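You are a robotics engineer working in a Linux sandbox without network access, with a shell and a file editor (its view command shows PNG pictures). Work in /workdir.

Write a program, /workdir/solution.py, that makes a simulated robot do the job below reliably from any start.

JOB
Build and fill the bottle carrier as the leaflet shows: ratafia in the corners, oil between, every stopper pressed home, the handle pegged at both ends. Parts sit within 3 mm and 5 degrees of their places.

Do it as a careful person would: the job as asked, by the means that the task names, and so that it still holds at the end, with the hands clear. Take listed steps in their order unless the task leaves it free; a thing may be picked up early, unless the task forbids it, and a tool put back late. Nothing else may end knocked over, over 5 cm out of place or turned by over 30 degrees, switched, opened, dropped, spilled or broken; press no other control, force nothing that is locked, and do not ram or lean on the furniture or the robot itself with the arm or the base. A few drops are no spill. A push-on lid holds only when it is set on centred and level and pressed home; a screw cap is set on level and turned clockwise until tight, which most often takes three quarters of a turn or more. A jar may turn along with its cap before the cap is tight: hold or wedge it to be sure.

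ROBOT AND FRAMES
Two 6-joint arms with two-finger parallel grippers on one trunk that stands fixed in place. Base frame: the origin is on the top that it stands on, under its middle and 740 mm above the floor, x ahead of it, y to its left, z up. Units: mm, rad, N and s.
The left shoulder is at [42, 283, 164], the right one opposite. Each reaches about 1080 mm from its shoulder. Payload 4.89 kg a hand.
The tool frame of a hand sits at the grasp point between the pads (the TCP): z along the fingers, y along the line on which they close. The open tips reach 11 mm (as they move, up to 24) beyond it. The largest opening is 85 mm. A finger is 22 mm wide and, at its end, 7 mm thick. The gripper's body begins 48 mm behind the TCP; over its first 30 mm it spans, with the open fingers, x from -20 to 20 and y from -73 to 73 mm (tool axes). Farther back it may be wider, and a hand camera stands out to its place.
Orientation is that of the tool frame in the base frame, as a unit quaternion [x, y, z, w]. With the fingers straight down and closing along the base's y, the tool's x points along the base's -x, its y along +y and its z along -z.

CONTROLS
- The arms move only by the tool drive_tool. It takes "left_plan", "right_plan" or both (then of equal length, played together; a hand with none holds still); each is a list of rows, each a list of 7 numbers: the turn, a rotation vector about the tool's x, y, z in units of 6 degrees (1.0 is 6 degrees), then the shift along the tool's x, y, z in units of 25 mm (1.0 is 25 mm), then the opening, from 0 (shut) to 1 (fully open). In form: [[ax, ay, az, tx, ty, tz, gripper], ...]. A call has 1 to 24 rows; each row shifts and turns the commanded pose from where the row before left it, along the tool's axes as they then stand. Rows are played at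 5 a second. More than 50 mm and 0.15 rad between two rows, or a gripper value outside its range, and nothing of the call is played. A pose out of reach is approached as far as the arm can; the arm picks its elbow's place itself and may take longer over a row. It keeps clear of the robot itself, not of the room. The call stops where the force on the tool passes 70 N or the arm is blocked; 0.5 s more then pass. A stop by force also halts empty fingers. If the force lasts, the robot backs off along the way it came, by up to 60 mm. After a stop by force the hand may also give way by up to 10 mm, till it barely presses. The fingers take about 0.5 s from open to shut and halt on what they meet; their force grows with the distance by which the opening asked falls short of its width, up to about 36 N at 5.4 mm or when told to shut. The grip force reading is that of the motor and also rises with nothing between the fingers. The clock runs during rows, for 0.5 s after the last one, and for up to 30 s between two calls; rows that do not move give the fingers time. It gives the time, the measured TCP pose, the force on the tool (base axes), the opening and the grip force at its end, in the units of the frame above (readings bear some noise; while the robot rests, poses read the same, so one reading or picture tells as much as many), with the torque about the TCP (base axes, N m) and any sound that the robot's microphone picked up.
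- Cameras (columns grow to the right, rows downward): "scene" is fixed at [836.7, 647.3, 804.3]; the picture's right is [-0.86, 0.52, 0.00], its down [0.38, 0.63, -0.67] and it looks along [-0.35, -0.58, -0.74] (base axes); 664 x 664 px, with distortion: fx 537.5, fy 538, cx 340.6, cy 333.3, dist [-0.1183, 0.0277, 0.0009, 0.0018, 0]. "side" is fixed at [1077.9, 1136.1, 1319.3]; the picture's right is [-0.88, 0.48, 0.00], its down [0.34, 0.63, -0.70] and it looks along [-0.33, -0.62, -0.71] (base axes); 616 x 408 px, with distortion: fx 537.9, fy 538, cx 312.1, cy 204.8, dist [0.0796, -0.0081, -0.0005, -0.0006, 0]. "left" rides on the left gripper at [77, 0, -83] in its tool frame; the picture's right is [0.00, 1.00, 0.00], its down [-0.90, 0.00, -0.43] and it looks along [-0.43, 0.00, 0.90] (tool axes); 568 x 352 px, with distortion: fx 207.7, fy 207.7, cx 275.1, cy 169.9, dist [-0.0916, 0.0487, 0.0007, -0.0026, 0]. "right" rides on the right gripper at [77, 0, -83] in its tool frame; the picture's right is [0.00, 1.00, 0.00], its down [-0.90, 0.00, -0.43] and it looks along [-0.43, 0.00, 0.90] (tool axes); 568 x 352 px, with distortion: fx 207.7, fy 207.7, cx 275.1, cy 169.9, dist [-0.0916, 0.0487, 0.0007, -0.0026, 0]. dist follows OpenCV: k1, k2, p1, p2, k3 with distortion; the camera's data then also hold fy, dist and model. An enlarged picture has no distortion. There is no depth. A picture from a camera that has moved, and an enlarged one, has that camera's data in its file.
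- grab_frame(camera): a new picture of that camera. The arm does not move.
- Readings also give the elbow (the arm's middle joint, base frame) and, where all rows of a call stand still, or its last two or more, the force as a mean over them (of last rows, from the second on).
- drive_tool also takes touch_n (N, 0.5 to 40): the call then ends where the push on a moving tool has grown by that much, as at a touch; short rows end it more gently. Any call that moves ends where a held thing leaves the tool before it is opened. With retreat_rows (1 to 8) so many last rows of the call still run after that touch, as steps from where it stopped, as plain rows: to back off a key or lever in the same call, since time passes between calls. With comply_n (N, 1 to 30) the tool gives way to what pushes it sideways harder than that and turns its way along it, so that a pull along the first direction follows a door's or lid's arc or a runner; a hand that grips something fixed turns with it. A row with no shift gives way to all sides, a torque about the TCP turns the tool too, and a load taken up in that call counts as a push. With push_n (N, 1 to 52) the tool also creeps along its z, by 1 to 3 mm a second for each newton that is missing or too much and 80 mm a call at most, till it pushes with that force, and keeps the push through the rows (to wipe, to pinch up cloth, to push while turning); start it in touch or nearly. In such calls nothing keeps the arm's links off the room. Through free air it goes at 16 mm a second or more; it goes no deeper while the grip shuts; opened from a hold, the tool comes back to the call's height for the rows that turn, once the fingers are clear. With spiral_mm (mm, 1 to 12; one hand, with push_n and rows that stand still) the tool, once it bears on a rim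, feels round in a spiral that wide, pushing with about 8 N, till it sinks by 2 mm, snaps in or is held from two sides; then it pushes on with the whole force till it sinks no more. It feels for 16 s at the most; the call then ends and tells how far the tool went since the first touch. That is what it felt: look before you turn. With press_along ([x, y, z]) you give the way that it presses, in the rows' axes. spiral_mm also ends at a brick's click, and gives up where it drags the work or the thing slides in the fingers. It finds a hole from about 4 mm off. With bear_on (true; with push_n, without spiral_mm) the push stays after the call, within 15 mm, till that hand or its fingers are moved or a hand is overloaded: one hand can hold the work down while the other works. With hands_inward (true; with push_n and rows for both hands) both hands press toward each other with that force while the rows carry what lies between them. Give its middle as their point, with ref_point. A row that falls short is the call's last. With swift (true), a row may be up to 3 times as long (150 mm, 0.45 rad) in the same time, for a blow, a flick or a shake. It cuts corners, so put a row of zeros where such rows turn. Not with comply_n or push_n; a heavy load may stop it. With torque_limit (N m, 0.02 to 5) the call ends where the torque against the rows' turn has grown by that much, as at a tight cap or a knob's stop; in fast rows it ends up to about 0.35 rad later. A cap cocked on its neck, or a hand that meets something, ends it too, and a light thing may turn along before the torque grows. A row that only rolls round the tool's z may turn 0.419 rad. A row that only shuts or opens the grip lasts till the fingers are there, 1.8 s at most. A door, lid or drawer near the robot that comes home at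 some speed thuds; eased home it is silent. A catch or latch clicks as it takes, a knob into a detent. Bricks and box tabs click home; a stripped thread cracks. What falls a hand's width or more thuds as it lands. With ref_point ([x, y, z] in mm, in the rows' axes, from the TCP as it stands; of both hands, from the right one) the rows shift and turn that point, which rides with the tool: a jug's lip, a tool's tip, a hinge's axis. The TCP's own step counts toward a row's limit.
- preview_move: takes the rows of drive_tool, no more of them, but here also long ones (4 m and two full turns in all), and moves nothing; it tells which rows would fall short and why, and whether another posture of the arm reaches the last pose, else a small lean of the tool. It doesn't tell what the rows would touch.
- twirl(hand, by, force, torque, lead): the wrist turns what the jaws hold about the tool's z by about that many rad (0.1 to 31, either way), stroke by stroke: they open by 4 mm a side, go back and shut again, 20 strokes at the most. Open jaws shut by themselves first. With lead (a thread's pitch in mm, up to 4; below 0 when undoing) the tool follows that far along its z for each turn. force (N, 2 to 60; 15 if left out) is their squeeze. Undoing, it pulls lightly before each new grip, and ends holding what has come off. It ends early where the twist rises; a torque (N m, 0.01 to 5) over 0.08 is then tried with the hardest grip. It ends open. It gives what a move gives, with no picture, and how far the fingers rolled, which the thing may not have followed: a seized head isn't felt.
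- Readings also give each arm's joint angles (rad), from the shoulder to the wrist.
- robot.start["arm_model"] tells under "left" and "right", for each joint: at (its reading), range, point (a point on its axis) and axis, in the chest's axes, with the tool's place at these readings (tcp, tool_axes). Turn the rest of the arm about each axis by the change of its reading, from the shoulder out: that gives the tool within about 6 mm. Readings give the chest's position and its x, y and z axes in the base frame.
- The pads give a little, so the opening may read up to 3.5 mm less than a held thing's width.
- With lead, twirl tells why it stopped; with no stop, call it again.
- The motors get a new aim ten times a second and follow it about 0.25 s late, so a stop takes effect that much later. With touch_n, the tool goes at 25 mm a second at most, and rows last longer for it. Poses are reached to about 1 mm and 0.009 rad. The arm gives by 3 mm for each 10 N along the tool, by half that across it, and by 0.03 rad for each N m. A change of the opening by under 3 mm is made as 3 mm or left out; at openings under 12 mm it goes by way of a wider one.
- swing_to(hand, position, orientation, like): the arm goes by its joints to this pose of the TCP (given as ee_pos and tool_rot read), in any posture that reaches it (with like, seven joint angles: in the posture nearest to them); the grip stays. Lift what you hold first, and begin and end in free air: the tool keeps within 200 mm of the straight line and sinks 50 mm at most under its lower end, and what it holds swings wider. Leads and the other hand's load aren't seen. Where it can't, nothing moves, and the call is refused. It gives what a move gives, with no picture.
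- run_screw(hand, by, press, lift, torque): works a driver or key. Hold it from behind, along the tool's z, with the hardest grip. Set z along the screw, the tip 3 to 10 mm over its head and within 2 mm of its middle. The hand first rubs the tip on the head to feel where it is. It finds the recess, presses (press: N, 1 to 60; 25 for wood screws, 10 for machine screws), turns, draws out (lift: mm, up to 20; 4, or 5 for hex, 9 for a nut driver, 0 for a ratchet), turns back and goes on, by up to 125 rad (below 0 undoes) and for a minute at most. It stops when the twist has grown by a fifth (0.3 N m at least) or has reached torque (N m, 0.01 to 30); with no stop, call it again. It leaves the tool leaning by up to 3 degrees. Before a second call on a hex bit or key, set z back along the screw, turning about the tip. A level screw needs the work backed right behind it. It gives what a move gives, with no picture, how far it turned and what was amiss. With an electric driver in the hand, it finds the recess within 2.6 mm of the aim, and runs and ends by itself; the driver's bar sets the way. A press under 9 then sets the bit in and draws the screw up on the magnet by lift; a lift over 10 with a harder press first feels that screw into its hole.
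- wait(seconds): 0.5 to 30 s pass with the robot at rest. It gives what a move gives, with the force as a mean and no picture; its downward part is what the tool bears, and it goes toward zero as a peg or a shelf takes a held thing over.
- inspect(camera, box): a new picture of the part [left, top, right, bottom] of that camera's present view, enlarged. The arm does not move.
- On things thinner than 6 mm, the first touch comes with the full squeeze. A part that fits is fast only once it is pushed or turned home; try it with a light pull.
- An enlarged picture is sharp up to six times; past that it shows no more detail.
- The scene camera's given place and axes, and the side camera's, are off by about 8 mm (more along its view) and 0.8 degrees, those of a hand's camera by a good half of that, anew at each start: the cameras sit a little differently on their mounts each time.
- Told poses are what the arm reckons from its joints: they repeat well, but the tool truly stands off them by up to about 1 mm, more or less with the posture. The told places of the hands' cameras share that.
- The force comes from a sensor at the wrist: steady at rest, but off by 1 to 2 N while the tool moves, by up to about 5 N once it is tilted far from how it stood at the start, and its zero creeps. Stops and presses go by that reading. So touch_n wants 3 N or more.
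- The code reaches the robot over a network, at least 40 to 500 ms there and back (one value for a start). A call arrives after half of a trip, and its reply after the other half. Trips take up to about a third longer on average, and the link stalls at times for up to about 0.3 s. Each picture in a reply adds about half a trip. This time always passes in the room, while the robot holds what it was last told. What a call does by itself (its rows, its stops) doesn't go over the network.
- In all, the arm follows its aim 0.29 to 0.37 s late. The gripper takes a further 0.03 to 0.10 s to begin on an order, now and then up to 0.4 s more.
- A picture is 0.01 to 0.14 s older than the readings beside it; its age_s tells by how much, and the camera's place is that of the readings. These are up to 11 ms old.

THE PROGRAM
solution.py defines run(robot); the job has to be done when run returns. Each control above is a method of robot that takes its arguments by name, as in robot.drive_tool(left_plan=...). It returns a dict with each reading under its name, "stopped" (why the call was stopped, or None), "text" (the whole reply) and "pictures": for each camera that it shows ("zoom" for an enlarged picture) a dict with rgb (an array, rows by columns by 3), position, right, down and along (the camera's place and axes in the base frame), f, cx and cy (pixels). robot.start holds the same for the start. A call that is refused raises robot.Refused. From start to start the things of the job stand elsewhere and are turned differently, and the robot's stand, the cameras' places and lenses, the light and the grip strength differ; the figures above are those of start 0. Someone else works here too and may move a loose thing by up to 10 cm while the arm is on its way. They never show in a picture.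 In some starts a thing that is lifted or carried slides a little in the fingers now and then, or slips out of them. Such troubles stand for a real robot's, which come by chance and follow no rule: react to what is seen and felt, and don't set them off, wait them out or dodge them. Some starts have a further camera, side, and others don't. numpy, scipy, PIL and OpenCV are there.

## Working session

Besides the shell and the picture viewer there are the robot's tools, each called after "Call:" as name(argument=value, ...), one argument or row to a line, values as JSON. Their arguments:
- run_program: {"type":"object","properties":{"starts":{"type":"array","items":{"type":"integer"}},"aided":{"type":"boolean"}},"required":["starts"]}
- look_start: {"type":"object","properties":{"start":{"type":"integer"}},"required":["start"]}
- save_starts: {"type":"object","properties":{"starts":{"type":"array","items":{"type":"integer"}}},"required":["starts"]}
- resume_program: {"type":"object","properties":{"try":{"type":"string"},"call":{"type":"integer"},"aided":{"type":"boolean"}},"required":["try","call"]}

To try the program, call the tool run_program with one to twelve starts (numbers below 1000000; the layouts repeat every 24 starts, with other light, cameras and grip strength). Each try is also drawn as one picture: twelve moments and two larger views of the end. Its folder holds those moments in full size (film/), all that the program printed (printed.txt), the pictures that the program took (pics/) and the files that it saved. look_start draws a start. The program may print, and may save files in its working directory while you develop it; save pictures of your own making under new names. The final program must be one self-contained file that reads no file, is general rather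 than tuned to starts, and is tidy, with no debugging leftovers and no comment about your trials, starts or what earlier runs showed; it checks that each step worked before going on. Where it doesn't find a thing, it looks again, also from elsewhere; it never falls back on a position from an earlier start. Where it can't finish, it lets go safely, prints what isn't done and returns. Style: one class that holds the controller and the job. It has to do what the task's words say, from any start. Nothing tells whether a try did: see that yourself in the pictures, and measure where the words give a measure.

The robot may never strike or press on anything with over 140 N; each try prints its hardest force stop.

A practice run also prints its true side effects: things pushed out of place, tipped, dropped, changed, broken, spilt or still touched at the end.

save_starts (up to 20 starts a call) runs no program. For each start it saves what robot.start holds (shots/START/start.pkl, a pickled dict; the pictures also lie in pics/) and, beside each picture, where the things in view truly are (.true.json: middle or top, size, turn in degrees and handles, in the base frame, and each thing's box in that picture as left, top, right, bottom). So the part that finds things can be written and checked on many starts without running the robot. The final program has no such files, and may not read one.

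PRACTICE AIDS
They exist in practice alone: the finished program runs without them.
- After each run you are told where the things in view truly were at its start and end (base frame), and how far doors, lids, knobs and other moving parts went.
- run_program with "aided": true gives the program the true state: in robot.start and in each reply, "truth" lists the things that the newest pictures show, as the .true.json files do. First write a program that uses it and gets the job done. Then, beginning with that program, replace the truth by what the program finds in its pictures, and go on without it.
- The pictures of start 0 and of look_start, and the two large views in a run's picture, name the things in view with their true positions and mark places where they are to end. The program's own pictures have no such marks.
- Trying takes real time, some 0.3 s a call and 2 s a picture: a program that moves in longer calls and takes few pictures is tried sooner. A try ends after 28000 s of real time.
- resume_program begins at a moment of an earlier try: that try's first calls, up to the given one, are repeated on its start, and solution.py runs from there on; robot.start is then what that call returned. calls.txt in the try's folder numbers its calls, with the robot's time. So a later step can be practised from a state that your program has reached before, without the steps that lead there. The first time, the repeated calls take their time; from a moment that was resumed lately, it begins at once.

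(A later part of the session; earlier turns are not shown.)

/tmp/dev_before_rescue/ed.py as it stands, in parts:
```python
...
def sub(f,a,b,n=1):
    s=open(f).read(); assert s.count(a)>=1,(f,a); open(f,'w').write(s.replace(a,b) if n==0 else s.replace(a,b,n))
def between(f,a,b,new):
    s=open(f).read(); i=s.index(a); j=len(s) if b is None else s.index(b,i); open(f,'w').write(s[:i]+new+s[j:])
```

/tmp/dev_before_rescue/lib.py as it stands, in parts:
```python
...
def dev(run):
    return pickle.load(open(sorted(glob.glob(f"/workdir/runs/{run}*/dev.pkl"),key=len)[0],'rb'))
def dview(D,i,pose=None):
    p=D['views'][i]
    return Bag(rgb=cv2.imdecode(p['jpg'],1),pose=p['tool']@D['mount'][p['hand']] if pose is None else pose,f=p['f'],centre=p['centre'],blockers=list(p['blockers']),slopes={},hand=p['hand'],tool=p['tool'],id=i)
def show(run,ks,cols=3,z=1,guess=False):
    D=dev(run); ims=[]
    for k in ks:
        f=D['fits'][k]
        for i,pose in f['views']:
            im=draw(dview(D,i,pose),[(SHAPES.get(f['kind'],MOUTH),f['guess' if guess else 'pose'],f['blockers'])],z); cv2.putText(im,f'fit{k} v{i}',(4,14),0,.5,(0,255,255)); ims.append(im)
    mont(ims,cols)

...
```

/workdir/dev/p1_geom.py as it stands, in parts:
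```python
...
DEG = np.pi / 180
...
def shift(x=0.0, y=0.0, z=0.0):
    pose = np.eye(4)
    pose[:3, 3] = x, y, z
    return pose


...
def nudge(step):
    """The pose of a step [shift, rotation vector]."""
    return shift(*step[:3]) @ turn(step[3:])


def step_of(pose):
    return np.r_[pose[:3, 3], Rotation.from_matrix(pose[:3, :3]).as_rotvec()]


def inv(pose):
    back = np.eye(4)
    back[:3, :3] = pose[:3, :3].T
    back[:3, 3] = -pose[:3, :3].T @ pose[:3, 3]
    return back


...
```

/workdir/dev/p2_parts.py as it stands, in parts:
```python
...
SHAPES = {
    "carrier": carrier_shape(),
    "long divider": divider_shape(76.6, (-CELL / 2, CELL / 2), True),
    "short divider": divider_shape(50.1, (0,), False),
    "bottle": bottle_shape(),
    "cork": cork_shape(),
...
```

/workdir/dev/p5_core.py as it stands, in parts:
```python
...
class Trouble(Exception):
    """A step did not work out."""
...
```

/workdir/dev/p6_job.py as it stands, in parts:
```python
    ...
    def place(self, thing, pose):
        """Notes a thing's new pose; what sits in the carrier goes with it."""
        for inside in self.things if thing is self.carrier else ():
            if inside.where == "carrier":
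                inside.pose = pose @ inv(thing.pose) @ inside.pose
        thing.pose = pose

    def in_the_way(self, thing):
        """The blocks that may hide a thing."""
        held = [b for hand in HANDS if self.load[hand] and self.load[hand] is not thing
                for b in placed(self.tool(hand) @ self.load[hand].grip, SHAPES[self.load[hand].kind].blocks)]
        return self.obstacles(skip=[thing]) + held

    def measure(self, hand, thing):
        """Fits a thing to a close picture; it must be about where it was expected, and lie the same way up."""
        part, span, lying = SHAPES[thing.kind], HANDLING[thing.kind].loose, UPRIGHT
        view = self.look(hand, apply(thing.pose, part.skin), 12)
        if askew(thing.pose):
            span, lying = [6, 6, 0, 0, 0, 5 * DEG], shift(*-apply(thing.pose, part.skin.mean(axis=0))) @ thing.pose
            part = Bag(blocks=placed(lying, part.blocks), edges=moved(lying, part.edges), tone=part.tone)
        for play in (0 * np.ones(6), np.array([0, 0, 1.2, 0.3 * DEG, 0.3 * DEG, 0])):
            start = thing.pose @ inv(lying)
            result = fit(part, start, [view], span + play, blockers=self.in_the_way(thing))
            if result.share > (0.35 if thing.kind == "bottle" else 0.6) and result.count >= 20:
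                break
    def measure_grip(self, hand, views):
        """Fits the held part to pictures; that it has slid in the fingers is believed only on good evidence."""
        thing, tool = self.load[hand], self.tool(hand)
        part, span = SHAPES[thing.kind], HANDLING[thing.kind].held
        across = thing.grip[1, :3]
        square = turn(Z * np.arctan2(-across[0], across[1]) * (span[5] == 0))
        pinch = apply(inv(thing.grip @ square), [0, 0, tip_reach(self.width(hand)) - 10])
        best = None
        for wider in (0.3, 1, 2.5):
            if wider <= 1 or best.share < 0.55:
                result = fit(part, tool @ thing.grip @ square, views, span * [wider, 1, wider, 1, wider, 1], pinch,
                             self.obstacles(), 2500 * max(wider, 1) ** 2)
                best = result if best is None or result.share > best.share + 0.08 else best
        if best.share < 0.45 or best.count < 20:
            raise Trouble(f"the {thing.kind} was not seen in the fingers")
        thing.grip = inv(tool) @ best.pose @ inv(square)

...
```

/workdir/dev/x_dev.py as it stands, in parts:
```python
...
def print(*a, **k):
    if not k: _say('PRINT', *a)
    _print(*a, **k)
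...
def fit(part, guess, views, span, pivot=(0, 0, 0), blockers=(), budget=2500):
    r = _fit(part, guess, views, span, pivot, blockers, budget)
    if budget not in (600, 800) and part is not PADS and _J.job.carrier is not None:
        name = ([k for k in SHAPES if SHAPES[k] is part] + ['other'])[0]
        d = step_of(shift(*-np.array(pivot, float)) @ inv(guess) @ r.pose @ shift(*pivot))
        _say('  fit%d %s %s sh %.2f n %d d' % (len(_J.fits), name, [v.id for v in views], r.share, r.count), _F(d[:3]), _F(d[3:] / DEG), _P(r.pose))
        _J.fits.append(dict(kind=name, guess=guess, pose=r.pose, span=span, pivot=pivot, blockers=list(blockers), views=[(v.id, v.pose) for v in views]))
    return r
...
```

```bash
cd /workdir; cat dev/p2_parts.py; cat dev/x_dev.py dev/res.py dev/lib.py
```

```text
# ---------------------------------------------------------------- the parts
# Each part's origin is under its middle; a peg's is in the middle of its head.

SIDES = (1, -1)
RIM, FLOOR, CELL = 58.0, 6.0, 53.0
SOCKET_FACE, SOCKET_FLOOR, HOLE_HEIGHT = 99.7, 12.0, 36.0
BOTTLE_HEIGHT, CORK_HEIGHT, SHANK = 125.0, 29.0, 14.0
HANDLE_HEIGHT, BAR_HEIGHT, BAR_RADIUS = 175.0, 163.0, 9.0
PIN_TIP = 30.0
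UPRIGHT, ALONG_X = np.eye(4), turn(Y * np.pi / 2)

BRIGHT = (1.0, 0.0, 0.0)
REDDER = (0.7, -1.0, 0.0)


def shape(blocks, edges, tone=None):
    """Tone is the mix of red, green and blue in which the part stands out from what is behind it."""
    return Bag(blocks=blocks, edges=edges, tone=tone, skin=skin(blocks, 12))


def boxy(blocks, pitch, tone=None):
    return shape(blocks, edges_of(blocks, pitch), tone)


def carrier_shape():
    blocks = [block(-85, 85, -58.5, 58.5, 0, FLOOR)]
    for s in SIDES:
        blocks += [block(-85, 85, s * 50.5, s * 58.5, 0, RIM), block(s * 77, s * 85, -50.5, 50.5, 0, RIM),
                   block(s * 93.6, s * SOCKET_FACE, -18.4, 18.4, 0, RIM)]
        blocks += [block(s * 85, s * 93.6, t * 11.4, t * 18.4, 0, RIM) for t in SIDES]
    edges = edges_of(blocks, 2.5)
    return shape(blocks, edges[edges[:, 2] > 10], BRIGHT)


def divider_shape(half_length, slots, slots_up):
    cuts = [-half_length] + [x + s * 2.9 for x in slots for s in (-1, 1)] + [half_length]
    whole, cut = ((0, 25), (25, 50)) if slots_up else ((25, 50), (0, 25))
    blocks = [block(-half_length, half_length, -2.5, 2.5, *whole)]
    return boxy(blocks + [block(a, b, -2.5, 2.5, *cut) for a, b in zip(cuts[::2], cuts[1::2])], 1.5)


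def bottle_shape():
    profile = [(0, 0), (20, 0), (22.1, 2.5), (21.9, 70), (20.6, 78), (16.5, 87), (12.2, 94), (11, 99),
               (11, 117), (12.5, 118.5), (12.5, 124.3), (11.8, 125), (0, 125)]
    edges = np.vstack([lathe(profile, 3), moved(shift(z=123.9), ring(8.35))])
    return shape([drum(22, 0, 74), drum(18, 74, 90), drum(12.5, 90, BOTTLE_HEIGHT)], edges)


def cork_shape():
    head = [(0, SHANK), (13.5, SHANK), (13.5, 27.5), (12.05, CORK_HEIGHT), (0, CORK_HEIGHT)]
    return shape([drum(8.3, 0, SHANK), drum(13.5, SHANK, 27.5)], lathe(head, 2, sharp=(2, 3)))


def handle_shape():
    legs = [block(s * 85.3, s * 93.3, -11, 11, 0, HANDLE_HEIGHT) for s in SIDES]
    bar = shift(z=BAR_HEIGHT) @ ALONG_X
    edges = np.vstack([edges_of(legs, 2.5), moved(bar, lathe([(BAR_RADIUS, -83), (BAR_RADIUS, 83)], 4))])
    return shape(legs + placed(bar, [drum(BAR_RADIUS, -85.3, 85.3)]), edges)


def peg_shape():
    """The head is a cube with bevelled edges; the pin points along x."""
    rows = [moved(ALONG_X, lathe([(3.5, 9.5), (3.5, PIN_TIP - 3), (2, PIN_TIP), (0, PIN_TIP)], 1, facets=32))]
    faces = [s * axis for axis in (X, Y, Z) for s in SIDES]
    for face, next_face in ((a, b) for a in faces for b in faces if a @ b == 0):
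        middle, along = face * 9 + next_face * 7.5, np.cross(face, next_face) * 7.5
        rows.append(ridge(middle - along, middle + along, face, unit(face + next_face), 1, False))
    return shape([block(-9, 9, -9, 9, -9, 9)] + placed(ALONG_X, [drum(3.5, 9, PIN_TIP)]), np.vstack(rows))


def leaflet_shape():
    """The origin is in the middle of the sheet's foot; it faces along x."""
    slope, sheet = turn(Y * -30 * DEG), [block(-6, 0, -210, 210, 0, 302)]
    stand = [block(-215, -5, -210, 210, 0, 8), block(-150, -80, -170, 170, 0, 130)]
    return shape(placed(slope, sheet) + stand, moved(slope, edges_of(sheet, 5)), BRIGHT)


SHAPES = {
    "carrier": carrier_shape(),
    "long divider": divider_shape(76.6, (-CELL / 2, CELL / 2), True),
    "short divider": divider_shape(50.1, (0,), False),
    "bottle": bottle_shape(),
    "cork": cork_shape(),
    "handle": handle_shape(),
    "peg": peg_shape(),
    "leaflet": leaflet_shape(),
    "rack": boxy([block(-46, 46, -23, 23, 0, 12), block(-41, 41, -10, 10, 12, 24)], 3),
    "tray": boxy([block(-24, 24, -24, 24, 0, 18)], 3),
    "stand": boxy([block(-105, 105, -32, 32, 0, 12)] + [block(s * 79, s * 100, -17, 17, 12, 30) for s in SIDES], 3),
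}


MOUTH = Bag(blocks=[], tone=None, edges=np.vstack([moved(shift(z=BOTTLE_HEIGHT - 0.9), ring(8.4)),
                                                   moved(shift(z=BOTTLE_HEIGHT), ring(12.1))]))

# A peg's hole, about the place of the peg.
HOLE = Bag(blocks=[], tone=None, edges=moved(shift(x=9) @ inv(ALONG_X), ring(3.85)))


def seats():
    """The places in the carrier, in the leaflet's order."""
    cells = [(x, y) for x in (0, CELL, -CELL) for y in (CELL / 2, -CELL / 2)]
    places = [("long divider", flat(0, 0, 0, FLOOR))]
    places += [("short divider", flat(s * CELL / 2, 0, np.pi / 2, FLOOR)) for s in SIDES]
    places += [("bottle", flat(x, y, 0, FLOOR)) for x, y in cells]
    places += [("cork", flat(x, y, 0, FLOOR + BOTTLE_HEIGHT - SHANK)) for x, y in cells]
    places += [("handle", flat(0, 0, 0, SOCKET_FLOOR))]
    places += [("peg", flat(s * (SOCKET_FACE + 9), 0, np.pi * (s > 0), HOLE_HEIGHT)) for s in SIDES]
    return [Bag(kind=kind, pose=pose, oil=kind == "bottle" and pose[0, 3] == 0, part=None, pressed=False)
            for kind, pose in places]


def handling(grasps, hover, lookout, entry, turns, loose, held):
    """How a part is taken and put.

    hover: the height of the last look before it is taken; lookout and entry: where it is held, off its
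    place, for a look at the carrier and before it goes in; turns: in how many turns about z it fits
    there; loose and held: how far (mm, degrees) it may be from where it is expected, on the table and
    in the fingers.
    """
    scale = np.array([1, 1, 1, DEG, DEG, DEG])
    return Bag(grasps=grasps, hover=hover, lookout=lookout, entry=entry, loose=loose * scale, held=held * scale,
               turns=[turn(Z * 2 * np.pi * k / turns) for k in range(turns)])


def pinches(points, headings, thick, opening, leans=(0,), rolls=(0,), depth=0.0, floor=-np.inf, flaw=0.0, lying=UPRIGHT):
    """Grasps that put the tips of the shut fingers that deep beyond one of the points; angles in degrees.

    Leaning fingers are raised until their lower corners are above the floor. The flaw counts against a grasp.
    All is given for the part at the pose lying.
    """
    return [Bag(pose=inv(lying) @ hand_pose((x, y, max(z, floor + 11 * abs(np.sin(lean * DEG)))), heading * DEG)
                @ turn(X * roll * DEG) @ turn(Y * -lean * DEG) @ shift(z=depth - tip_reach(thick)),
                thick=thick, opening=opening, flaw=flaw)
            for x, y, z in points for roll in rolls for lean in leans for heading in headings]


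# ---------------------------------------------------------------- the robot

POST = [drum(54, 0, 50), drum(32, 50, 100), block(-115, 64, -30, 30, 82, 118)] + placed(
    shift(z=110) @ turn(Y * -15 * DEG), [block(-20, 20, -20, 20, 0, 700)])


def walls(table_front, window_behind):
    """The window wall with its sill and the side wall. The robot has the window in its back, or across the table."""
    blocks = [block(-500, -218, -900, 900, 0, 1200), block(-300, -117, -900, 900, 0, 300),
              block(-300, -107, -900, 900, 245, 305), block(-400, 900, -1100, -860, 0, 1200)]
    return placed(shift(np.clip(table_front - 703, -48, 0)) if window_behind else flat(618, 0, np.pi), blocks)


def tip_reach(width):
    """How far the fingertips stand beyond the TCP."""
    return 24.3 - 57.15 + np.sqrt(57.15 ** 2 - (width / 2 - 6.5) ** 2)


def hand_blocks(width):
    h, t = width / 2, tip_reach(width)
    blocks = [block(-20, 20, -min(78, 63 + width / 5), min(78, 63 + width / 5), -97, min(-48, t - 72)),
              drum(38, -142, -97), block(-57, -30, -25, 25, -126, -80)]
    for s in SIDES:
        blocks += [block(-11, 11, s * h, s * (h + 7), t - 38, t),
                   block(-12.5, 12.5, s * (h + 7), s * (h + 12.5), t - 40, t - 7),
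                   block(-15, 15, s * h, s * (h + 34), t - 56, t - 39),
                   block(-19.5, 19.5, s * h * 0.6, s * min(78, h + 44), t - 72, t - 56)]
    return blocks


CAMERA_BODY = [block(38, 98, -19, 19, -126, -81)]


def pad_shape():
    """The edges of the open pads, as their hand's camera sees them."""
    rows = []
    for s in SIDES:
        inner, outer = s * 42.75, s * 49.45
        rows += [ridge((x, y, -22), (x, y, 6), n1, n2, 0.8)
                 for x, y, n1, n2 in ((-11, inner, -s * Y, -X), (11, inner, -s * Y, X), (11, outer, X, s * Y))]
        rows += [ridge((11, s * 43.8, z), (11, s * 47.6, z), X, Z * np.sign(z), 0.25) for z in (7.95, -26.4)]
        rows.append(ridge((-7, inner, 11.1), (7, inner, 11.1), -s * Y, Z, 0.4))
    return Bag(blocks=[], edges=np.vstack(rows), tone=None)


PADS = pad_shape()


def arm_spheres(model):
    """Spheres round an arm's links at the model's joint readings: link, middle and radius."""
    p, axis = np.array(model["point"], float), np.array(model["axis"], float)
    aside, tool_z = unit(p[1] - p[0]), np.array(model["tool_axes"][2], float)
    elbow, wrist = p[3] + aside * 131, p[6] - tool_z * 100
    links = [(0, p[0] - Z * 120, p[0] + Z * 20, 66), (0, p[0], p[1] + aside * 20, 62), (1, p[1], elbow, 53),
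             (3, elbow + aside * 10, p[3], 58), (3, p[3], p[4], 65), (4, p[4] - aside * 20, p[5], 48),
             (4, p[5] - unit(wrist - p[5]) * 20, wrist, 48), (5, wrist - tool_z * 20, p[6], 44)]
    rows = [np.r_[link, a + (b - a) * t, radius] for link, a, b, radius in links
            for t in np.linspace(0, 1, int(np.linalg.norm(b - a) / 30) + 2)]
    return np.array(rows)


HAND_SPHERES = np.array([[0, 0, -110, 48], [70, 0, -100, 36], [0, 45, -65, 38], [0, -45, -65, 38],
                         [0, 30, -10, 32], [0, -30, -10, 32]], float)


def link_poses(arm, angles):
    """How each link has moved from where the model has it."""
    poses, pose = [], np.eye(4)
    for point, axis, angle in zip(arm.points, arm.axes, angles - arm.at):
        joint = turn(axis * angle)
        joint[:3, 3] = point - joint[:3, :3] @ point
        pose = pose @ joint
        poses.append(pose)
    return np.array(poses)


def follow(arm, angles, goal, unwind=False):
    """The joint angles near the given ones that put the tool at the goal, or None."""
    for _ in range(30 if unwind else 8):
        poses = link_poses(arm, angles)
        tool = poses[-1] @ arm.tool
        error = np.r_[goal[:3, 3] - tool[:3, 3], 200 * cv2.Rodrigues(goal[:3, :3] @ tool[:3, :3].T)[0].ravel()]
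        if np.linalg.norm(error) < 1.0:
            angles = np.r_[angles[:-1], wrap(angles[-1])] if unwind else angles
            inside = (angles >= arm.range[:, 0] + 0.05) & (angles <= arm.range[:, 1] - 0.05)
            return angles if np.all(inside | ~arm.axes.any(axis=1)) else None
        axes = (poses[:, :3, :3] @ arm.axes[..., None])[..., 0]
        points = (poses[:, :3, :3] @ arm.points[..., None])[..., 0] + poses[:, :3, 3]
        slope = np.c_[np.cross(axes, tool[:3, 3] - points), 200 * axes].T
        step = slope.T @ np.linalg.solve(slope @ slope.T + 25 * np.eye(6), error)
        angles = angles + step / max(1.0, abs(step[:-1]).max() / 0.4)
    return None


def line(start, goal, pace=45.0, swing=0.13, laps=0, ease=False):
    """Poses on the straight way to the goal, one for each row; laps picks the way round."""
    spin = wrap(heading_of(goal) - heading_of(start)) + 2 * np.pi * laps
    rest = step_of(inv(start) @ turn(Z * -spin) @ goal)[3:]
    way = goal[:3, 3] - start[:3, 3]
    count = max(1, int(np.ceil(max(np.linalg.norm(way) / pace, (abs(spin) + np.linalg.norm(rest)) / swing))))
    speeds = np.r_[0.25, 0.6, np.ones(count - 1), 0.5, 0.15] if ease else np.ones(count)
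    poses = []
    for t in np.cumsum(speeds) / speeds.sum():
        pose = turn(Z * spin * t) @ start @ turn(rest * t)
        pose[:3, 3] = start[:3, 3] + way * t
        poses.append(pose)
    return poses


def board_pinches(places, flaw=0.0):
    return (pinches([(x, 0, 27) for x in places], BOTH_WAYS, 5, 22, flaw=flaw)
            + pinches([(x, 0, 33) for x in places], BOTH_WAYS, 5, 22, (15, -15, 28, -28, 40, -40), flaw=flaw))


BOTH_WAYS = (0, 180)
HANDLING = {
    "carrier": handling(pinches([(0, s * 54.5, 36) for s in SIDES], BOTH_WAYS, 8, 26), 150, None, None, 1,
                        (8, 8, 0, 0, 0, 4), (6, 2, 6, 3, 3, 2)),
    "long divider": handling(board_pinches([0]) + board_pinches((49, -49), 25), 90, Z * 74, Z * 74, 2,
                             (8, 8, 0, 2, 0, 5), (9, 0.7, 9, 0, 8, 0.7)),
    "short divider": handling(board_pinches((24, -24)), 70, Z * 74, Z * 74, 2,
                              (8, 8, 0, 2, 0, 5), (9, 0.7, 9, 0, 8, 0.7)),
    "bottle": handling(pinches([(0, 0, 121)], range(0, 360, 30), 25, 42, (0, 22, -25, -45), depth=21), 70, Z * 143, Z * 143, 12,
                       (8, 8, 0, 0, 0, 0), (6, 0.7, 8, 1, 6, 0)),
    "cork": handling(pinches([(0, 0, 16.5)], range(0, 360, 20), 27, 38, (0, 22, -22, -40), floor=14), 70, Z * 50, Z * 50, 12,
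                     (8, 8, 0, 0, 0, 0), (5, 0.7, 4, 0, 6, 0)),
    "handle": handling(pinches([(0, 0, BAR_HEIGHT)], BOTH_WAYS, 18, 50, (0, 18, -18, 33, -33), (0, 22, -22, 42, -42), 15), 90,
                       Z * 150, Z * 68, 2, (12, 12, 0, 7, 0, 5), (9, 0.7, 6, 6, 5, 1)),
    "peg": handling(pinches([(-4, 0, -3)], [0], 18, 32, [24]), 60, X * -50 + Z * 130, X * -36, 1,
                    (8, 8, 0, 0, 0, 25), (0, 0.7, 5, 0, 10, 2)),
}


def fallen_board_pinches(place):
    """Across a divider that lies flat, or on the faces of one that stands on its head."""
    flat_ways = [shift(0, s * 25, 2.5) @ turn(X * s * np.pi / 2) for s in SIDES]
    across = [grasp for lying in flat_ways for grasp in
              pinches([(0, 0, 0)], BOTH_WAYS, 50, 64, (32, -32, -45, -56), floor=0.3, lying=lying)]
    return across + pinches([(s * place, 0, 18) for s in SIDES], BOTH_WAYS, 5, 22, (135, -135))


def shifting(grasps, *rests):
    """Grasps that serve to move a part, though not to put it in, and the ways in which it may be laid down."""
    return Bag(grasps=grasps, rests=rests)


SHIFTING = {
    "long divider": shifting(fallen_board_pinches(49), ALONG_X, inv(ALONG_X)),
    "short divider": shifting(fallen_board_pinches(24), ALONG_X, inv(ALONG_X)),
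    "bottle": shifting(HANDLING["bottle"].grasps, UPRIGHT),
    "cork": shifting(pinches([(0, 0, 21.5)], range(0, 360, 60), 27, 38, (55, -55, 90, -90, 148, -148), depth=1),
                     UPRIGHT, ALONG_X, inv(ALONG_X)),
    "handle": shifting(HANDLING["handle"].grasps
                       + pinches([(s * 89.3, 0, 105) for s in SIDES], (90, 270), 8, 26, (38, -38, 52, -52), depth=3, flaw=30),
                       UPRIGHT),
    "peg": shifting(pinches([(0, 0, -3)], BOTH_WAYS, 18, 32, (0, 20, -20, 35, -35, -50), floor=-7.5)
                    + pinches([(10.5, 0, -4)], (90, 270), 39, 51, (0, 20, -20, 33, -33, -45), floor=-7.5), UPRIGHT),
}


def way_out(part, tool):
    """The direction in which the fingers leave a part at that pose: up, but between the pads if it lies askew."""
    return unit(Z - tool[:3, 1] * tool[2, 1]) if askew(part) else Z




# ================================================================ development logging
import zlib as _zl, base64 as _b64, pickle as _pk, time as _tm, traceback as _tb, os as _os
_J = Bag(job=None, n=0, fits=[], views={}, checks={})
def _P(p): return '(%.1f %.1f %.1f|%.1f t%.1f)' % (*p[:3, 3], yaw_of(p) / DEG, tilt_of(p) / DEG)
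def _F(v, n=1): return '[' + ' '.join('%.*f' % (n, x) for x in v) + ']'
_LOG = open('log.txt', 'w')
def _say(*a): print('%6.1f #%d' % (_J.job.read['t'], _J.n), *a, file=_LOG, flush=True)
_print = print
def print(*a, **k):
    if not k: _say('PRINT', *a)
    _print(*a, **k)
class _Robot:
    def __init__(s, r): s.r = r; s.start = r.start; s.Refused = r.Refused
    def __getattr__(s, k):
        def f(**kw):
            _J.n += 1
            return getattr(s.r, k)(**kw)
        return f
_fit = fit
def fit(part, guess, views, span, pivot=(0, 0, 0), blockers=(), budget=2500):
    r = _fit(part, guess, views, span, pivot, blockers, budget)
    if budget not in (600, 800) and part is not PADS and _J.job.carrier is not None:
        name = ([k for k in SHAPES if SHAPES[k] is part] + ['other'])[0]
        d = step_of(shift(*-np.array(pivot, float)) @ inv(guess) @ r.pose @ shift(*pivot))
        _say('  fit%d %s %s sh %.2f n %d d' % (len(_J.fits), name, [v.id for v in views], r.share, r.count), _F(d[:3]), _F(d[3:] / DEG), _P(r.pose))
        _J.fits.append(dict(kind=name, guess=guess, pose=r.pose, span=span, pivot=pivot, blockers=list(blockers), views=[(v.id, v.pose) for v in views]))
    return r
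def _wrap(name, before=None, after=None):
    old = getattr(CarrierJob, name)
    def new(s, *a, **k):
        try:
            if before: before(s, *a, **k)
        except Exception as e: _say('LOGERR', name, e)
        r = old(s, *a, **k)
        try:
            if after: after(s, r, *a, **k)
        except Exception as e: _say('LOGERR', name, e)
        return r
    setattr(CarrierJob, name, new)
def _snap(s, v, *a):
    v.id = len(_J.views)
    _J.views[v.id] = dict(jpg=cv2.imencode('.jpg', v.rgb, [1, 97])[1], f=v.f, centre=v.centre, hand=v.hand, tool=v.tool, blockers=list(v.blockers), mount=s.mount[v.hand], call=_J.n)
_wrap('snap', after=_snap)
_wrap('drive', after=lambda s, r, h, p, width=None, **o: (r or o or width is not None) and _say('  drive', h, o, 'w', width, '->', s.width(h), _P(s.tool(h)), 'F', _F(s.force(h)), (r or '').replace('the force on the tool changed by as much as was asked; the commanded pose now lies on the row', 'TOUCH')[:(34 if r and 'as much as' in r else 200)], ''))
_wrap('drive', after=lambda s, r, *a, **k: [_say('  EXTRA', k, s.read[k]) for k in s.read if k not in _KNOWN and not any(w in k for w in ('mean force', 'joints allow', 'stopped in row'))])
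_KNOWN = {'t', 'text', 'stopped', 'pictures', 'chest position', 'chest axes', 'truth'} | {h + '_' + k for h in HANDS for k in ('ee_pos', 'tool_rot', 'force', 'torque', 'width', 'grasp_force', 'joint angles', 'elbow')}
def _state(j): return _pk.dumps({k: ({h: {a: (np.zeros(b.shape, 'u1') if a == 'rgb' else b) for a, b in v[h].items()} for h in HANDS} if k == 'lens' else v) for k, v in vars(j).items() if k not in ('robot', 'skins', 'read', 'lift_hands', 'survey', 'work')})
def _check(s, *a): _J.checks[_J.n] = _zl.compress(_state(s)); _say('CHECK')
_wrap('fill', before=_check)
_wrap('make_room', before=_check)
_wrap('lift_hands', before=_check)
_wrap('pick', after=_check)
_wrap('drive', after=lambda s, r, h, *a, **k: getattr(_J, 'g', None) is not None and _J.e.append(_F(step_of(inv(s.tool(h)) @ _J.g)[:3], 1)))
_wrap('settle', before=lambda s, h, g, *a: vars(_J).update(n0=_J.n, g=g, e=[]), after=lambda s, r, h, g, *a: _say('  settle', ''.join(_J.e[:-1]), _F(step_of(inv(s.tool(h)) @ g)[:3], 2), _F(step_of(inv(s.tool(h)) @ g)[3:] / DEG, 2)))
_wrap('pick', before=lambda s, o: _say('PICK', o.hand, o.thing.kind, _P(o.thing.pose), 'heading %.0f tilt %.0f' % (heading_of(o.lifted) / DEG, tilt_of(o.lifted) / DEG), 'cpu %.0f' % _tm.process_time()))
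_wrap('spiral', after=lambda s, r, h, *a: _say('  SPIRAL', _P(s.tool(h)), [l for l in s.read['text'].split('\n') if not l.startswith(('left_', 'right_', 't:', 'chest'))]))
_wrap('set_down', before=lambda s, h, p: _say('SETDOWN', h, _P(p)))
_wrap('watch', after=lambda s, r, h, *a: _say('  watch', r, _P(s.tool(s.other(h)))))
_wrap('slide_in', after=lambda s, r, h, t, b, *a, **k: _say('  slide_in', r, 'short %.2f' % s.short_of(h, t, b)))
_wrap('take_stock', after=lambda s, r, *a: _say('STOCK', r, ' '.join(t.kind[:6] + _P(t.pose) for t in s.things if t.where == 'table' or t.kind in ('carrier', 'leaflet'))))
_trace = trace
def trace(kind, views, table, known, cloud):
    r = _trace(kind, views, table, known, cloud)
    _say('TRACE fit%d' % len(_J.fits), kind, [v.id for v in views], 'cloud', len(cloud), _F(cloud.mean(0)), '->', _P(r.pose), 'zz %.2f sh %.2f merit %.2f n %d' % (r.pose[2, 2], r.share, r.merit, r.count), 'low %.1f' % apply(r.pose, SHAPES[kind].skin)[:, 2].min())
    _J.fits.append(dict(kind=kind, guess=r.pose, pose=r.pose, span=np.zeros(6), pivot=np.zeros(3), blockers=list(known), views=[(v.id, v.pose) for v in views], cloud=cloud))
    return r
_wrap('survey', after=_check)
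def run(robot):
    if '_RESUME' in globals():
        j = _J.job = CarrierJob.__new__(CarrierJob)
        vars(j).update(_pk.loads(_zl.decompress(_b64.b64decode(_RESUME[1]))), robot=_Robot(robot), skins={}, read=robot.start)
        _J.n = _RESUME[0]
        for old, new in zip(j.seats, seats()): old.pose = new.pose
        vars(j).setdefault('upset', set())
        if '_patch' in globals(): _patch(j)
        _skip = set() if '_SURVEY' in globals() else {'lift_hands', 'survey'}
        for name in list(_skip):
            setattr(j, name, lambda name=name: delattr(j, name))
    else:
        j = _J.job = CarrierJob(_Robot(robot))
    try:
        j.work()
    except Exception:
        _say(_tb.format_exc()); _print(_tb.format_exc()[-500:])
    _pk.dump(dict(checks=_J.checks, fits=_J.fits, views=_J.views, things=j.things, mount=j.mount, table=j.table, job={k: v for k, v in vars(j).items() if k not in ('robot', 'skins', 'lift_hands', 'survey', 'work', 'clear_part')}), open('dev.pkl', 'wb'))
# usage: res.py RUN CALL [extra files]: builds solution.py that resumes from that checkpoint
import sys,glob,pickle,zlib,base64,os,numpy as np
D=pickle.load(open(glob.glob(f'/workdir/runs/{sys.argv[1]}*/dev.pkl')[0],'rb')); n=int(sys.argv[2])
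if n in D.get('checks',{}): z=D['checks'][n]
else:
    print('final state used; checks:',list(D.get('checks',{})))
    st={k:v for k,v in D['job'].items() if k!='read'}
    for h in st['lens']: st['lens'][h]['rgb']=np.zeros(st['lens'][h]['rgb'].shape,'u1')
    z=zlib.compress(pickle.dumps(st))
open('/tmp/x_res.py','w').write(f'_RESUME = ({n}, {base64.b64encode(z)!r})\n')
os.system('sh /workdir/dev/mk.sh dev/x_dev.py /tmp/x_res.py '+' '.join(sys.argv[3:]))
import pickle,sys,time,glob,json
sys.path.insert(0,"/workdir/dev")
for _f in sorted(glob.glob('/workdir/dev/p[1-4]_*.py')): exec(compile(open(_f).read(),_f,'exec'))
_s=open('/workdir/dev/meas.py').read(); exec(_s[_s.index('from mont'):].replace('def edges(','def edges0(').replace('def ray(','def ray0('))
def draw(view,items,z=1,gamma=.8):
    im=cv2.resize((255*(view.rgb[:,:,::-1]/255.)**gamma).astype('u1'),None,fx=z,fy=z,interpolation=cv2.INTER_CUBIC)
    for it in items:
        part,pose=it[:2]; m=match(part,pose,view,2,it[2] if len(it)>2 else ())
        for p,f,o in zip(project(view,apply(pose,m.points)),m.found,m.offset):
            cv2.circle(im,tuple(np.round((p+.5)*z-.5).astype(int).tolist()),1 if z>1.5 else 0,(0,255,0) if f and abs(o)<1.2 else (255,0,255),-1)
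    return im
def P3(p): return '(%.1f %.1f %.1f | %.2f tilt %.2f)'%(*p[:3,3],yaw_of(p)/DEG,tilt_of(p)/DEG)
exec(compile(''.join(open(f).read() for f in sorted(glob.glob('/workdir/dev/p[5-7]_*.py'))),'p5','exec'))
def fake(s):
    return CarrierJob(Bag(start=start(s)))
def views_of(run,mounts=None,pre=''):
    out=[]
    for p in pickle.load(open(f'/workdir/runs/{run}/log.pkl','rb')):
        if not p['name'].startswith(pre): continue
        m=mounts[p['hand']] if mounts else CAMERA
        v=Bag(rgb=cv2.imdecode(p['png'],1),pose=p['tool']@m,f=p['f'],centre=p['centre'],blockers=placed(p['tool'],hand_blocks(max(p['width'],0))),slopes={},hand=p['hand'],tool=p['tool'],name=p['name'],width=p['width'])
        out.append(v)
    return out
from lay import things as truth_of
S8=[0,1,2,10,11,13,15,21]
def survey_views(s):
    M=pickle.load(open('/tmp/mounts.pkl','rb'))
    return views_of(f'008_start{s}',{h:M[s,h][0] for h in HANDS},'survey')

def dev(run):
    return pickle.load(open(sorted(glob.glob(f"/workdir/runs/{run}*/dev.pkl"),key=len)[0],'rb'))
def dview(D,i,pose=None):
    p=D['views'][i]
    return Bag(rgb=cv2.imdecode(p['jpg'],1),pose=p['tool']@D['mount'][p['hand']] if pose is None else pose,f=p['f'],centre=p['centre'],blockers=list(p['blockers']),slopes={},hand=p['hand'],tool=p['tool'],id=i)
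def show(run,ks,cols=3,z=1,guess=False):
    D=dev(run); ims=[]
    for k in ks:
        f=D['fits'][k]
        for i,pose in f['views']:
            im=draw(dview(D,i,pose),[(SHAPES.get(f['kind'],MOUTH),f['guess' if guess else 'pose'],f['blockers'])],z); cv2.putText(im,f'fit{k} v{i}',(4,14),0,.5,(0,255,255)); ims.append(im)
    mont(ims,cols)

def restore(run):
    D=dev(run); j=CarrierJob.__new__(CarrierJob); vars(j).update(D['job']); j.skins={}; return j
def checkpoint(run,n):
    import zlib
    D=dev(run); j=CarrierJob.__new__(CarrierJob); vars(j).update(pickle.loads(zlib.decompress(D['checks'][n]))); j.skins={}
    j.read={}
    for h in HANDS:
        j.read.update({h+'_ee_pos':j.aim[h][:3,3],h+'_tool_rot':Rotation.from_matrix(j.aim[h][:3,:3]).as_quat(),h+'_width':j.jaws[h],h+'_joint angles':j.posture(h,j.aim[h])})
    return j
```

```bash
cd /workdir; export OMP_NUM_THREADS=1 OPENBLAS_NUM_THREADS=1; cat dev/ed.py; cat dev/p1_geom.py | sed -n 1,120p; grep -n "fit19\|fit23\|fit28" runs/041_start4/log.txt; cat /tmp/t6.py
```

```text
p1,p2,p3,p4,p5,p6=('/workdir/dev/'+n for n in ('p1_geom.py','p2_parts.py','p3_vision.py','p4_search.py','p5_core.py','p6_job.py'))
def sub(f,a,b,n=1):
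    s=open(f).read(); assert s.count(a)>=1,(f,a); open(f,'w').write(s.replace(a,b) if n==0 else s.replace(a,b,n))
def between(f,a,b,new):
    s=open(f).read(); i=s.index(a); j=len(s) if b is None else s.index(b,i); open(f,'w').write(s[:i]+new+s[j:])
"""Builds and fills the bottle carrier: dividers, bottles, stoppers, handle, pegs.

Lengths are in mm, angles in rad, forces in N. A pose is a 4 x 4 matrix.
"""
import heapq
from itertools import islice
from types import SimpleNamespace as Bag

import cv2
import numpy as np
from scipy import ndimage, optimize
from scipy.spatial.transform import Rotation

X, Y, Z = np.eye(3)
DEG = np.pi / 180
HANDS = ("left", "right")


# ---------------------------------------------------------------- poses

def shift(x=0.0, y=0.0, z=0.0):
    pose = np.eye(4)
    pose[:3, 3] = x, y, z
    return pose


def turn(rotvec):
    pose = np.eye(4)
    pose[:3, :3] = cv2.Rodrigues(np.asarray(rotvec, float))[0]
    return pose


def nudge(step):
    """The pose of a step [shift, rotation vector]."""
    return shift(*step[:3]) @ turn(step[3:])


def step_of(pose):
    return np.r_[pose[:3, 3], Rotation.from_matrix(pose[:3, :3]).as_rotvec()]


def inv(pose):
    back = np.eye(4)
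    back[:3, :3] = pose[:3, :3].T
    back[:3, 3] = -pose[:3, :3].T @ pose[:3, 3]
    return back


def apply(pose, points):
    return np.asarray(points, float) @ pose[:3, :3].T + pose[:3, 3]


def flat(x, y, yaw=0.0, z=0.0):
    return shift(x, y, z) @ turn(Z * yaw)


def yaw_of(pose):
    return np.arctan2(pose[1, 0], pose[0, 0])


def tilt_of(pose):
    return np.arccos(np.clip(abs(pose[2, 2]), 0, 1))


def askew(pose):
    return pose[2, 2] < np.cos(8 * DEG)


def wrap(angle, period=2 * np.pi):
    return (angle + period / 2) % period - period / 2


def unit(v):
    return v / np.maximum(np.linalg.norm(v, axis=-1, keepdims=True), 1e-9)


def apart(a, b):
    """The distance of two poses, seen from above."""
    return np.linalg.norm(a[:2, 3] - b[:2, 3])


def unlike(a, b):
    """How much two poses differ, a turn counting as the way of a point 100 mm out."""
    step = step_of(inv(a) @ b)
    return np.linalg.norm(step[:3]) + 100 * np.linalg.norm(step[3:])


def hand_pose(point, heading=0.0, lean=0.0):
    """Fingers down at point, the camera facing the heading; lean swings the fingers that way."""
    return flat(point[0], point[1], heading, point[2]) @ turn(Y * (np.pi - lean))


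def heading_of(tool):
    return np.arctan2(-tool[0, 1], tool[1, 1])


CAMERA = shift(77, 0, -83) @ turn(Y * -25.5 * DEG) @ turn(Z * np.pi / 2)


def camera_pose(picture):
    axes = np.array([picture[k] for k in ("right", "down", "along")], float).T
    u, _, vt = np.linalg.svd(axes)
    pose = shift(*picture["position"])
    pose[:3, :3] = u @ vt
    return pose


# ---------------------------------------------------------------- solids

def block(x0, x1, y0, y1, z0, z1):
    """A box: the pose of its middle, its half sizes, and that it is not round."""
    lo, hi = np.array([x0, y0, z0], float), np.array([x1, y1, z1], float)
    return shift(*(lo + hi) / 2), abs(hi - lo) / 2, False


def drum(radius, z0, z1):
    return block(-radius, radius, -radius, radius, z0, z1)[:2] + (True,)


def placed(pose, blocks):
159:1403.0 #497   fit19 carrier [118] sh 0.52 n 228 d [-0.9 -0.5 0.0] [0.0 0.0 -0.0] (436.4 -52.9 0.0|66.8 t0.0)
163:1407.0 #501   fit23 carrier [121] sh 0.49 n 232 d [0.0 -0.1 0.0] [0.0 0.0 0.0] (436.5 -52.9 0.0|66.8 t0.0)
211:1674.8 #589   fit28 carrier [157] sh 0.50 n 221 d [0.6 -0.2 0.0] [0.0 0.0 0.1] (436.4 -52.8 0.0|66.9 t0.0)
exec(open('/workdir/dev/lib.py').read())
D=dev('041_start4'); ims=[]
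for k,n in ((0,3),(5,3),(4,2),(12,1)):
    f=D['fits'][k]
    for i,pose in f['views'][::2][:n]:
        v=dview(D,i,pose); ims.append(draw(v,[(SHAPES[f['kind']],f['pose'],f['blockers'])],1))
        e=evidence(f['kind'],v,D['table'],f['blockers']); ims.append(cv2.cvtColor(((e+1)*127).astype('u1'),cv2.COLOR_GRAY2BGR))
mont(ims,4)
```

```bash
cd /workdir; export OMP_NUM_THREADS=1 OPENBLAS_NUM_THREADS=1; python3 - <<'E'
exec(open('/workdir/dev/ed.py').read())
between(p6,"        for play in (0 * np.ones(6)","    def measure_grip",'''        start = thing.pose @ inv(lying)
        for play in (np.zeros(6), np.array([0, 0, 1.2, 0.3 * DEG, 0.3 * DEG, 0])):
            result = fit(part, start, [view], span + play, blockers=self.in_the_way(thing))
            if result.share > (0.35 if thing.kind == "bottle" else 0.55) and result.count >= 20:
                return self.place(thing, start @ nudge(step_of(inv(start) @ result.pose) * (span > 0)) @ lying)
        self.things = [t for t in self.things if t is not thing or t.where != "table"]
        raise Trouble(f"the {thing.kind} is not where it should be")

''')
sub(p6,"span, lying = [6, 6, 0, 0, 0, 5 * DEG], shift(","span, lying = np.array([6, 6, 0, 0, 0, 5 * DEG]), shift(")
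E
cat > /tmp/t7.py <<'E'
exec(open('/workdir/dev/lib.py').read())
D=dev('041_start4')
for k in (19,23,28):
    f=D['fits'][k]
    vs=[dview(D,i,p) for i,p in f['views']]
    for play in ([0]*6,[0,0,1.2,0,0,0],[0,0,1.2,.3*DEG,.3*DEG,0],[0,0,2,.5*DEG,.5*DEG,0]):
        r=fit(SHAPES['carrier'],f['guess'],vs,np.array(f['span'])+play,blockers=f['blockers'])
        d=step_of(inv(f['guess'])@r.pose)
        print(k,'%.2f'%r.share,r.count,np.round(d[:3],2),np.round(d[3:]/DEG,2))
show('041_start4',[19,23,28],3,1)
E
python3 /tmp/t7.py
```

```text
19 0.53 233 [-0.92 -0.52  0.  ] [ 0.    0.   -0.03]
19 0.93 407 [-1.53  0.13  1.16] [0.   0.   0.03]
19 0.97 425 [-1.09  0.06  1.08] [-0.1  -0.23  0.01]
19 0.97 425 [-1.02  0.03  1.09] [-0.18 -0.27 -0.01]
23 0.50 237 [ 0.01 -0.11  0.  ] [0.   0.   0.04]
23 0.92 432 [-0.77  0.65  1.12] [0.   0.   0.06]
23 0.94 440 [-0.29  0.59  1.05] [-0.15 -0.22  0.04]
23 0.94 438 [-0.22  0.56  1.06] [-0.19 -0.26  0.03]
28 0.49 220 [ 0.67 -0.15  0.  ] [0.   0.   0.13]
28 0.93 415 [-0.01  0.48  1.21] [0.   0.   0.11]
28 0.96 432 [0.49 0.37 1.13] [-0.18 -0.25  0.09]
28 0.96 432 [0.53 0.34 1.14] [-0.22 -0.27  0.07]
```

```bash
cd /workdir; export OMP_NUM_THREADS=1 OPENBLAS_NUM_THREADS=1; python3 - <<'E'
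exec(open('/workdir/dev/ed.py').read())
between(p6,"        start = thing.pose @ inv(lying)\n","        self.things = [t for t in self.things if t is not thing",'''        for play in (0, 1.5):
            result = fit(part, thing.pose @ inv(lying), [view], span + np.eye(6)[2] * play, blockers=self.in_the_way(thing))
            if result.share > (0.35 if thing.kind == "bottle" else 0.55) and result.count >= 20:
                pose = result.pose @ lying
                return self.place(thing, shift(z=(thing.pose - pose)[2, 3]) @ pose)
''')
E
grep -n "def measure(" -A 18 dev/p6_job.py; ls runs | tail -30; grep -n "CHECK\|PRINT" runs/038_start4/log.txt | sed -n 1,30p; cat dev/x_drop.py; ls /tmp/*.py
```

```text
133:    def measure(self, hand, thing):
134-        """Fits a thing to a close picture; it must be about where it was expected, and lie the same way up."""
135-        part, span, lying = SHAPES[thing.kind], HANDLING[thing.kind].loose, UPRIGHT
136-        view = self.look(hand, apply(thing.pose, part.skin), 12)
137-        if askew(thing.pose):
138-            span, lying = np.array([6, 6, 0, 0, 0, 5 * DEG]), shift(*-apply(thing.pose, part.skin.mean(axis=0))) @ thing.pose
139-            part = Bag(blocks=placed(lying, part.blocks), edges=moved(lying, part.edges), tone=part.tone)
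140-        for play in (0, 1.5):
141-            result = fit(part, thing.pose @ inv(lying), [view], span + np.eye(6)[2] * play, blockers=self.in_the_way(thing))
142-            if result.share > (0.35 if thing.kind == "bottle" else 0.55) and result.count >= 20:
143-                pose = result.pose @ lying
144-                return self.place(thing, shift(z=(thing.pose - pose)[2, 3]) @ pose)
145-        self.things = [t for t in self.things if t is not thing or t.where != "table"]
146-        raise Trouble(f"the {thing.kind} is not where it should be")
147-
148-    def measure_grip(self, hand, views):
149-        """Fits the held part to pictures; that it has slid in the fingers is believed only on good evidence."""
150-        thing, tool = self.load[hand], self.tool(hand)
151-        part, span = SHAPES[thing.kind], HANDLING[thing.kind].held
036_start29
036_start72
036_start73
036_start87
037_start111
037_start30
037_start31
037_start33
037_start35
037_start36
037_start37
037_start38
037_start40
037_start41
037_start42
037_start96
038_start13
038_start3
038_start4
038_start87
039_start120
039_start135
039_start43
039_start44
039_start45
039_start46
039_start47
039_start60
040_start72
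041_start4
1:   0.0 #0 CHECK
22: 114.8 #42 CHECK
32: 137.9 #52 CHECK
43: 169.5 #63 CHECK
54: 194.2 #72 CHECK
64: 215.8 #80 CHECK
74: 237.1 #88 CHECK
86: 269.6 #101 CHECK
96: 289.9 #109 CHECK
108: 320.5 #120 CHECK
119: 361.5 #138 CHECK
131: 392.3 #151 CHECK
135: 400.5 #154 CHECK
177: 535.1 #206 CHECK
178: 535.1 #206 CHECK
179: 535.1 #206 PRINT The carrier is built and filled.

def _drop_build(s):
    rng = np.random.default_rng(int(s.carrier.pose[0, 3] * 10))
    for kind in ("long divider", "short divider", "cork", "cork", "cork", "cork", "peg", "peg", "bottle", "bottle", "handle"):
        try:
            things = [t for t in s.all_of(kind, "table")]
            hold = next(filter(s.can_fetch, s.holds(things[:3], HANDS, PEG_PINCHES if kind == "peg" else None)), None)
            if hold is None: continue
            s.pick(hold); hand = hold.hand
            h = rng.choice([0, 40, 110]); s.rise(hand, h)
            if rng.random() < 0.5 and h > 100:
                way = unit((s.carrier.pose - s.aim[hand])[:3, 3] * [1, 1, 0]) * 70
                s.go(hand, shift(*way) @ s.aim[hand])
            _say('DROP', kind, h, _P(s.tool(hand) @ hold.thing.grip))
            s.load[hand] = None; s.things = [t for t in s.things if t is not hold.thing]
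            s.set_jaws(hand, hold.grasp.opening); s.rise(hand, 80)
            _say('HEARD', s.read.get('heard'))
        except Trouble as e:
            _say('PRINT', e); s.lift_hands()
    s.lift_hands()
    _say('FINAL SCAN')
    truth = {}
    old = CarrierJob.call
    def call(s, *a, **k):
        r = old(s, *a, **k)
        tr = r.get('truth') or []
        for t in (tr['things'] if isinstance(tr, dict) else tr): truth[t['name'], tuple(np.round(np.array(t['centre']) / 5))] = t
        return r
    CarrierJob.call = call
    s.scan([(430, 265, h) for h in (120, 0, -120)] + [(440, 130, h) for h in (-179, -60, 60)])
    x = np.clip(s.carrier.pose[0, 3] + 70, 270, 540)
    s.scan([(x, 110, h) for h in (90, -30, -150)] + [(x, 260, h) for h in (-170, -50, 70)])
    for t in truth.values(): _say('TRUTH', t['name'], t['centre'], t['yaw'], t['tilt'])
CarrierJob.build = _drop_build
CarrierJob.undone = lambda s: []
/tmp/a.py
/tmp/a1.py
/tmp/a2.py
/tmp/a3.py
/tmp/a4.py
/tmp/a5.py
/tmp/a6.py
/tmp/a7.py
/tmp/a8.py
/tmp/b.py
/tmp/b1.py
/tmp/b2.py
/tmp/b3.py
/tmp/b4.py
/tmp/b5.py
/tmp/b6.py
/tmp/c.py
/tmp/c1.py
/tmp/c2.py
/tmp/c3.py
/tmp/c4.py
/tmp/d.py
/tmp/e.py
/tmp/e1.py
/tmp/e2.py
/tmp/e3.py
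/tmp/padfit.py
/tmp/patch.py
/tmp/t.py
/tmp/t2.py
/tmp/t3.py
/tmp/t4.py
/tmp/t5.py
/tmp/t6.py
/tmp/t7.py
/tmp/x_fine.py
/tmp/x_hold.py
/tmp/x_p.py
/tmp/x_probe.py
/tmp/x_res.py
/tmp/x_s.py
/tmp/x_wall.py
```

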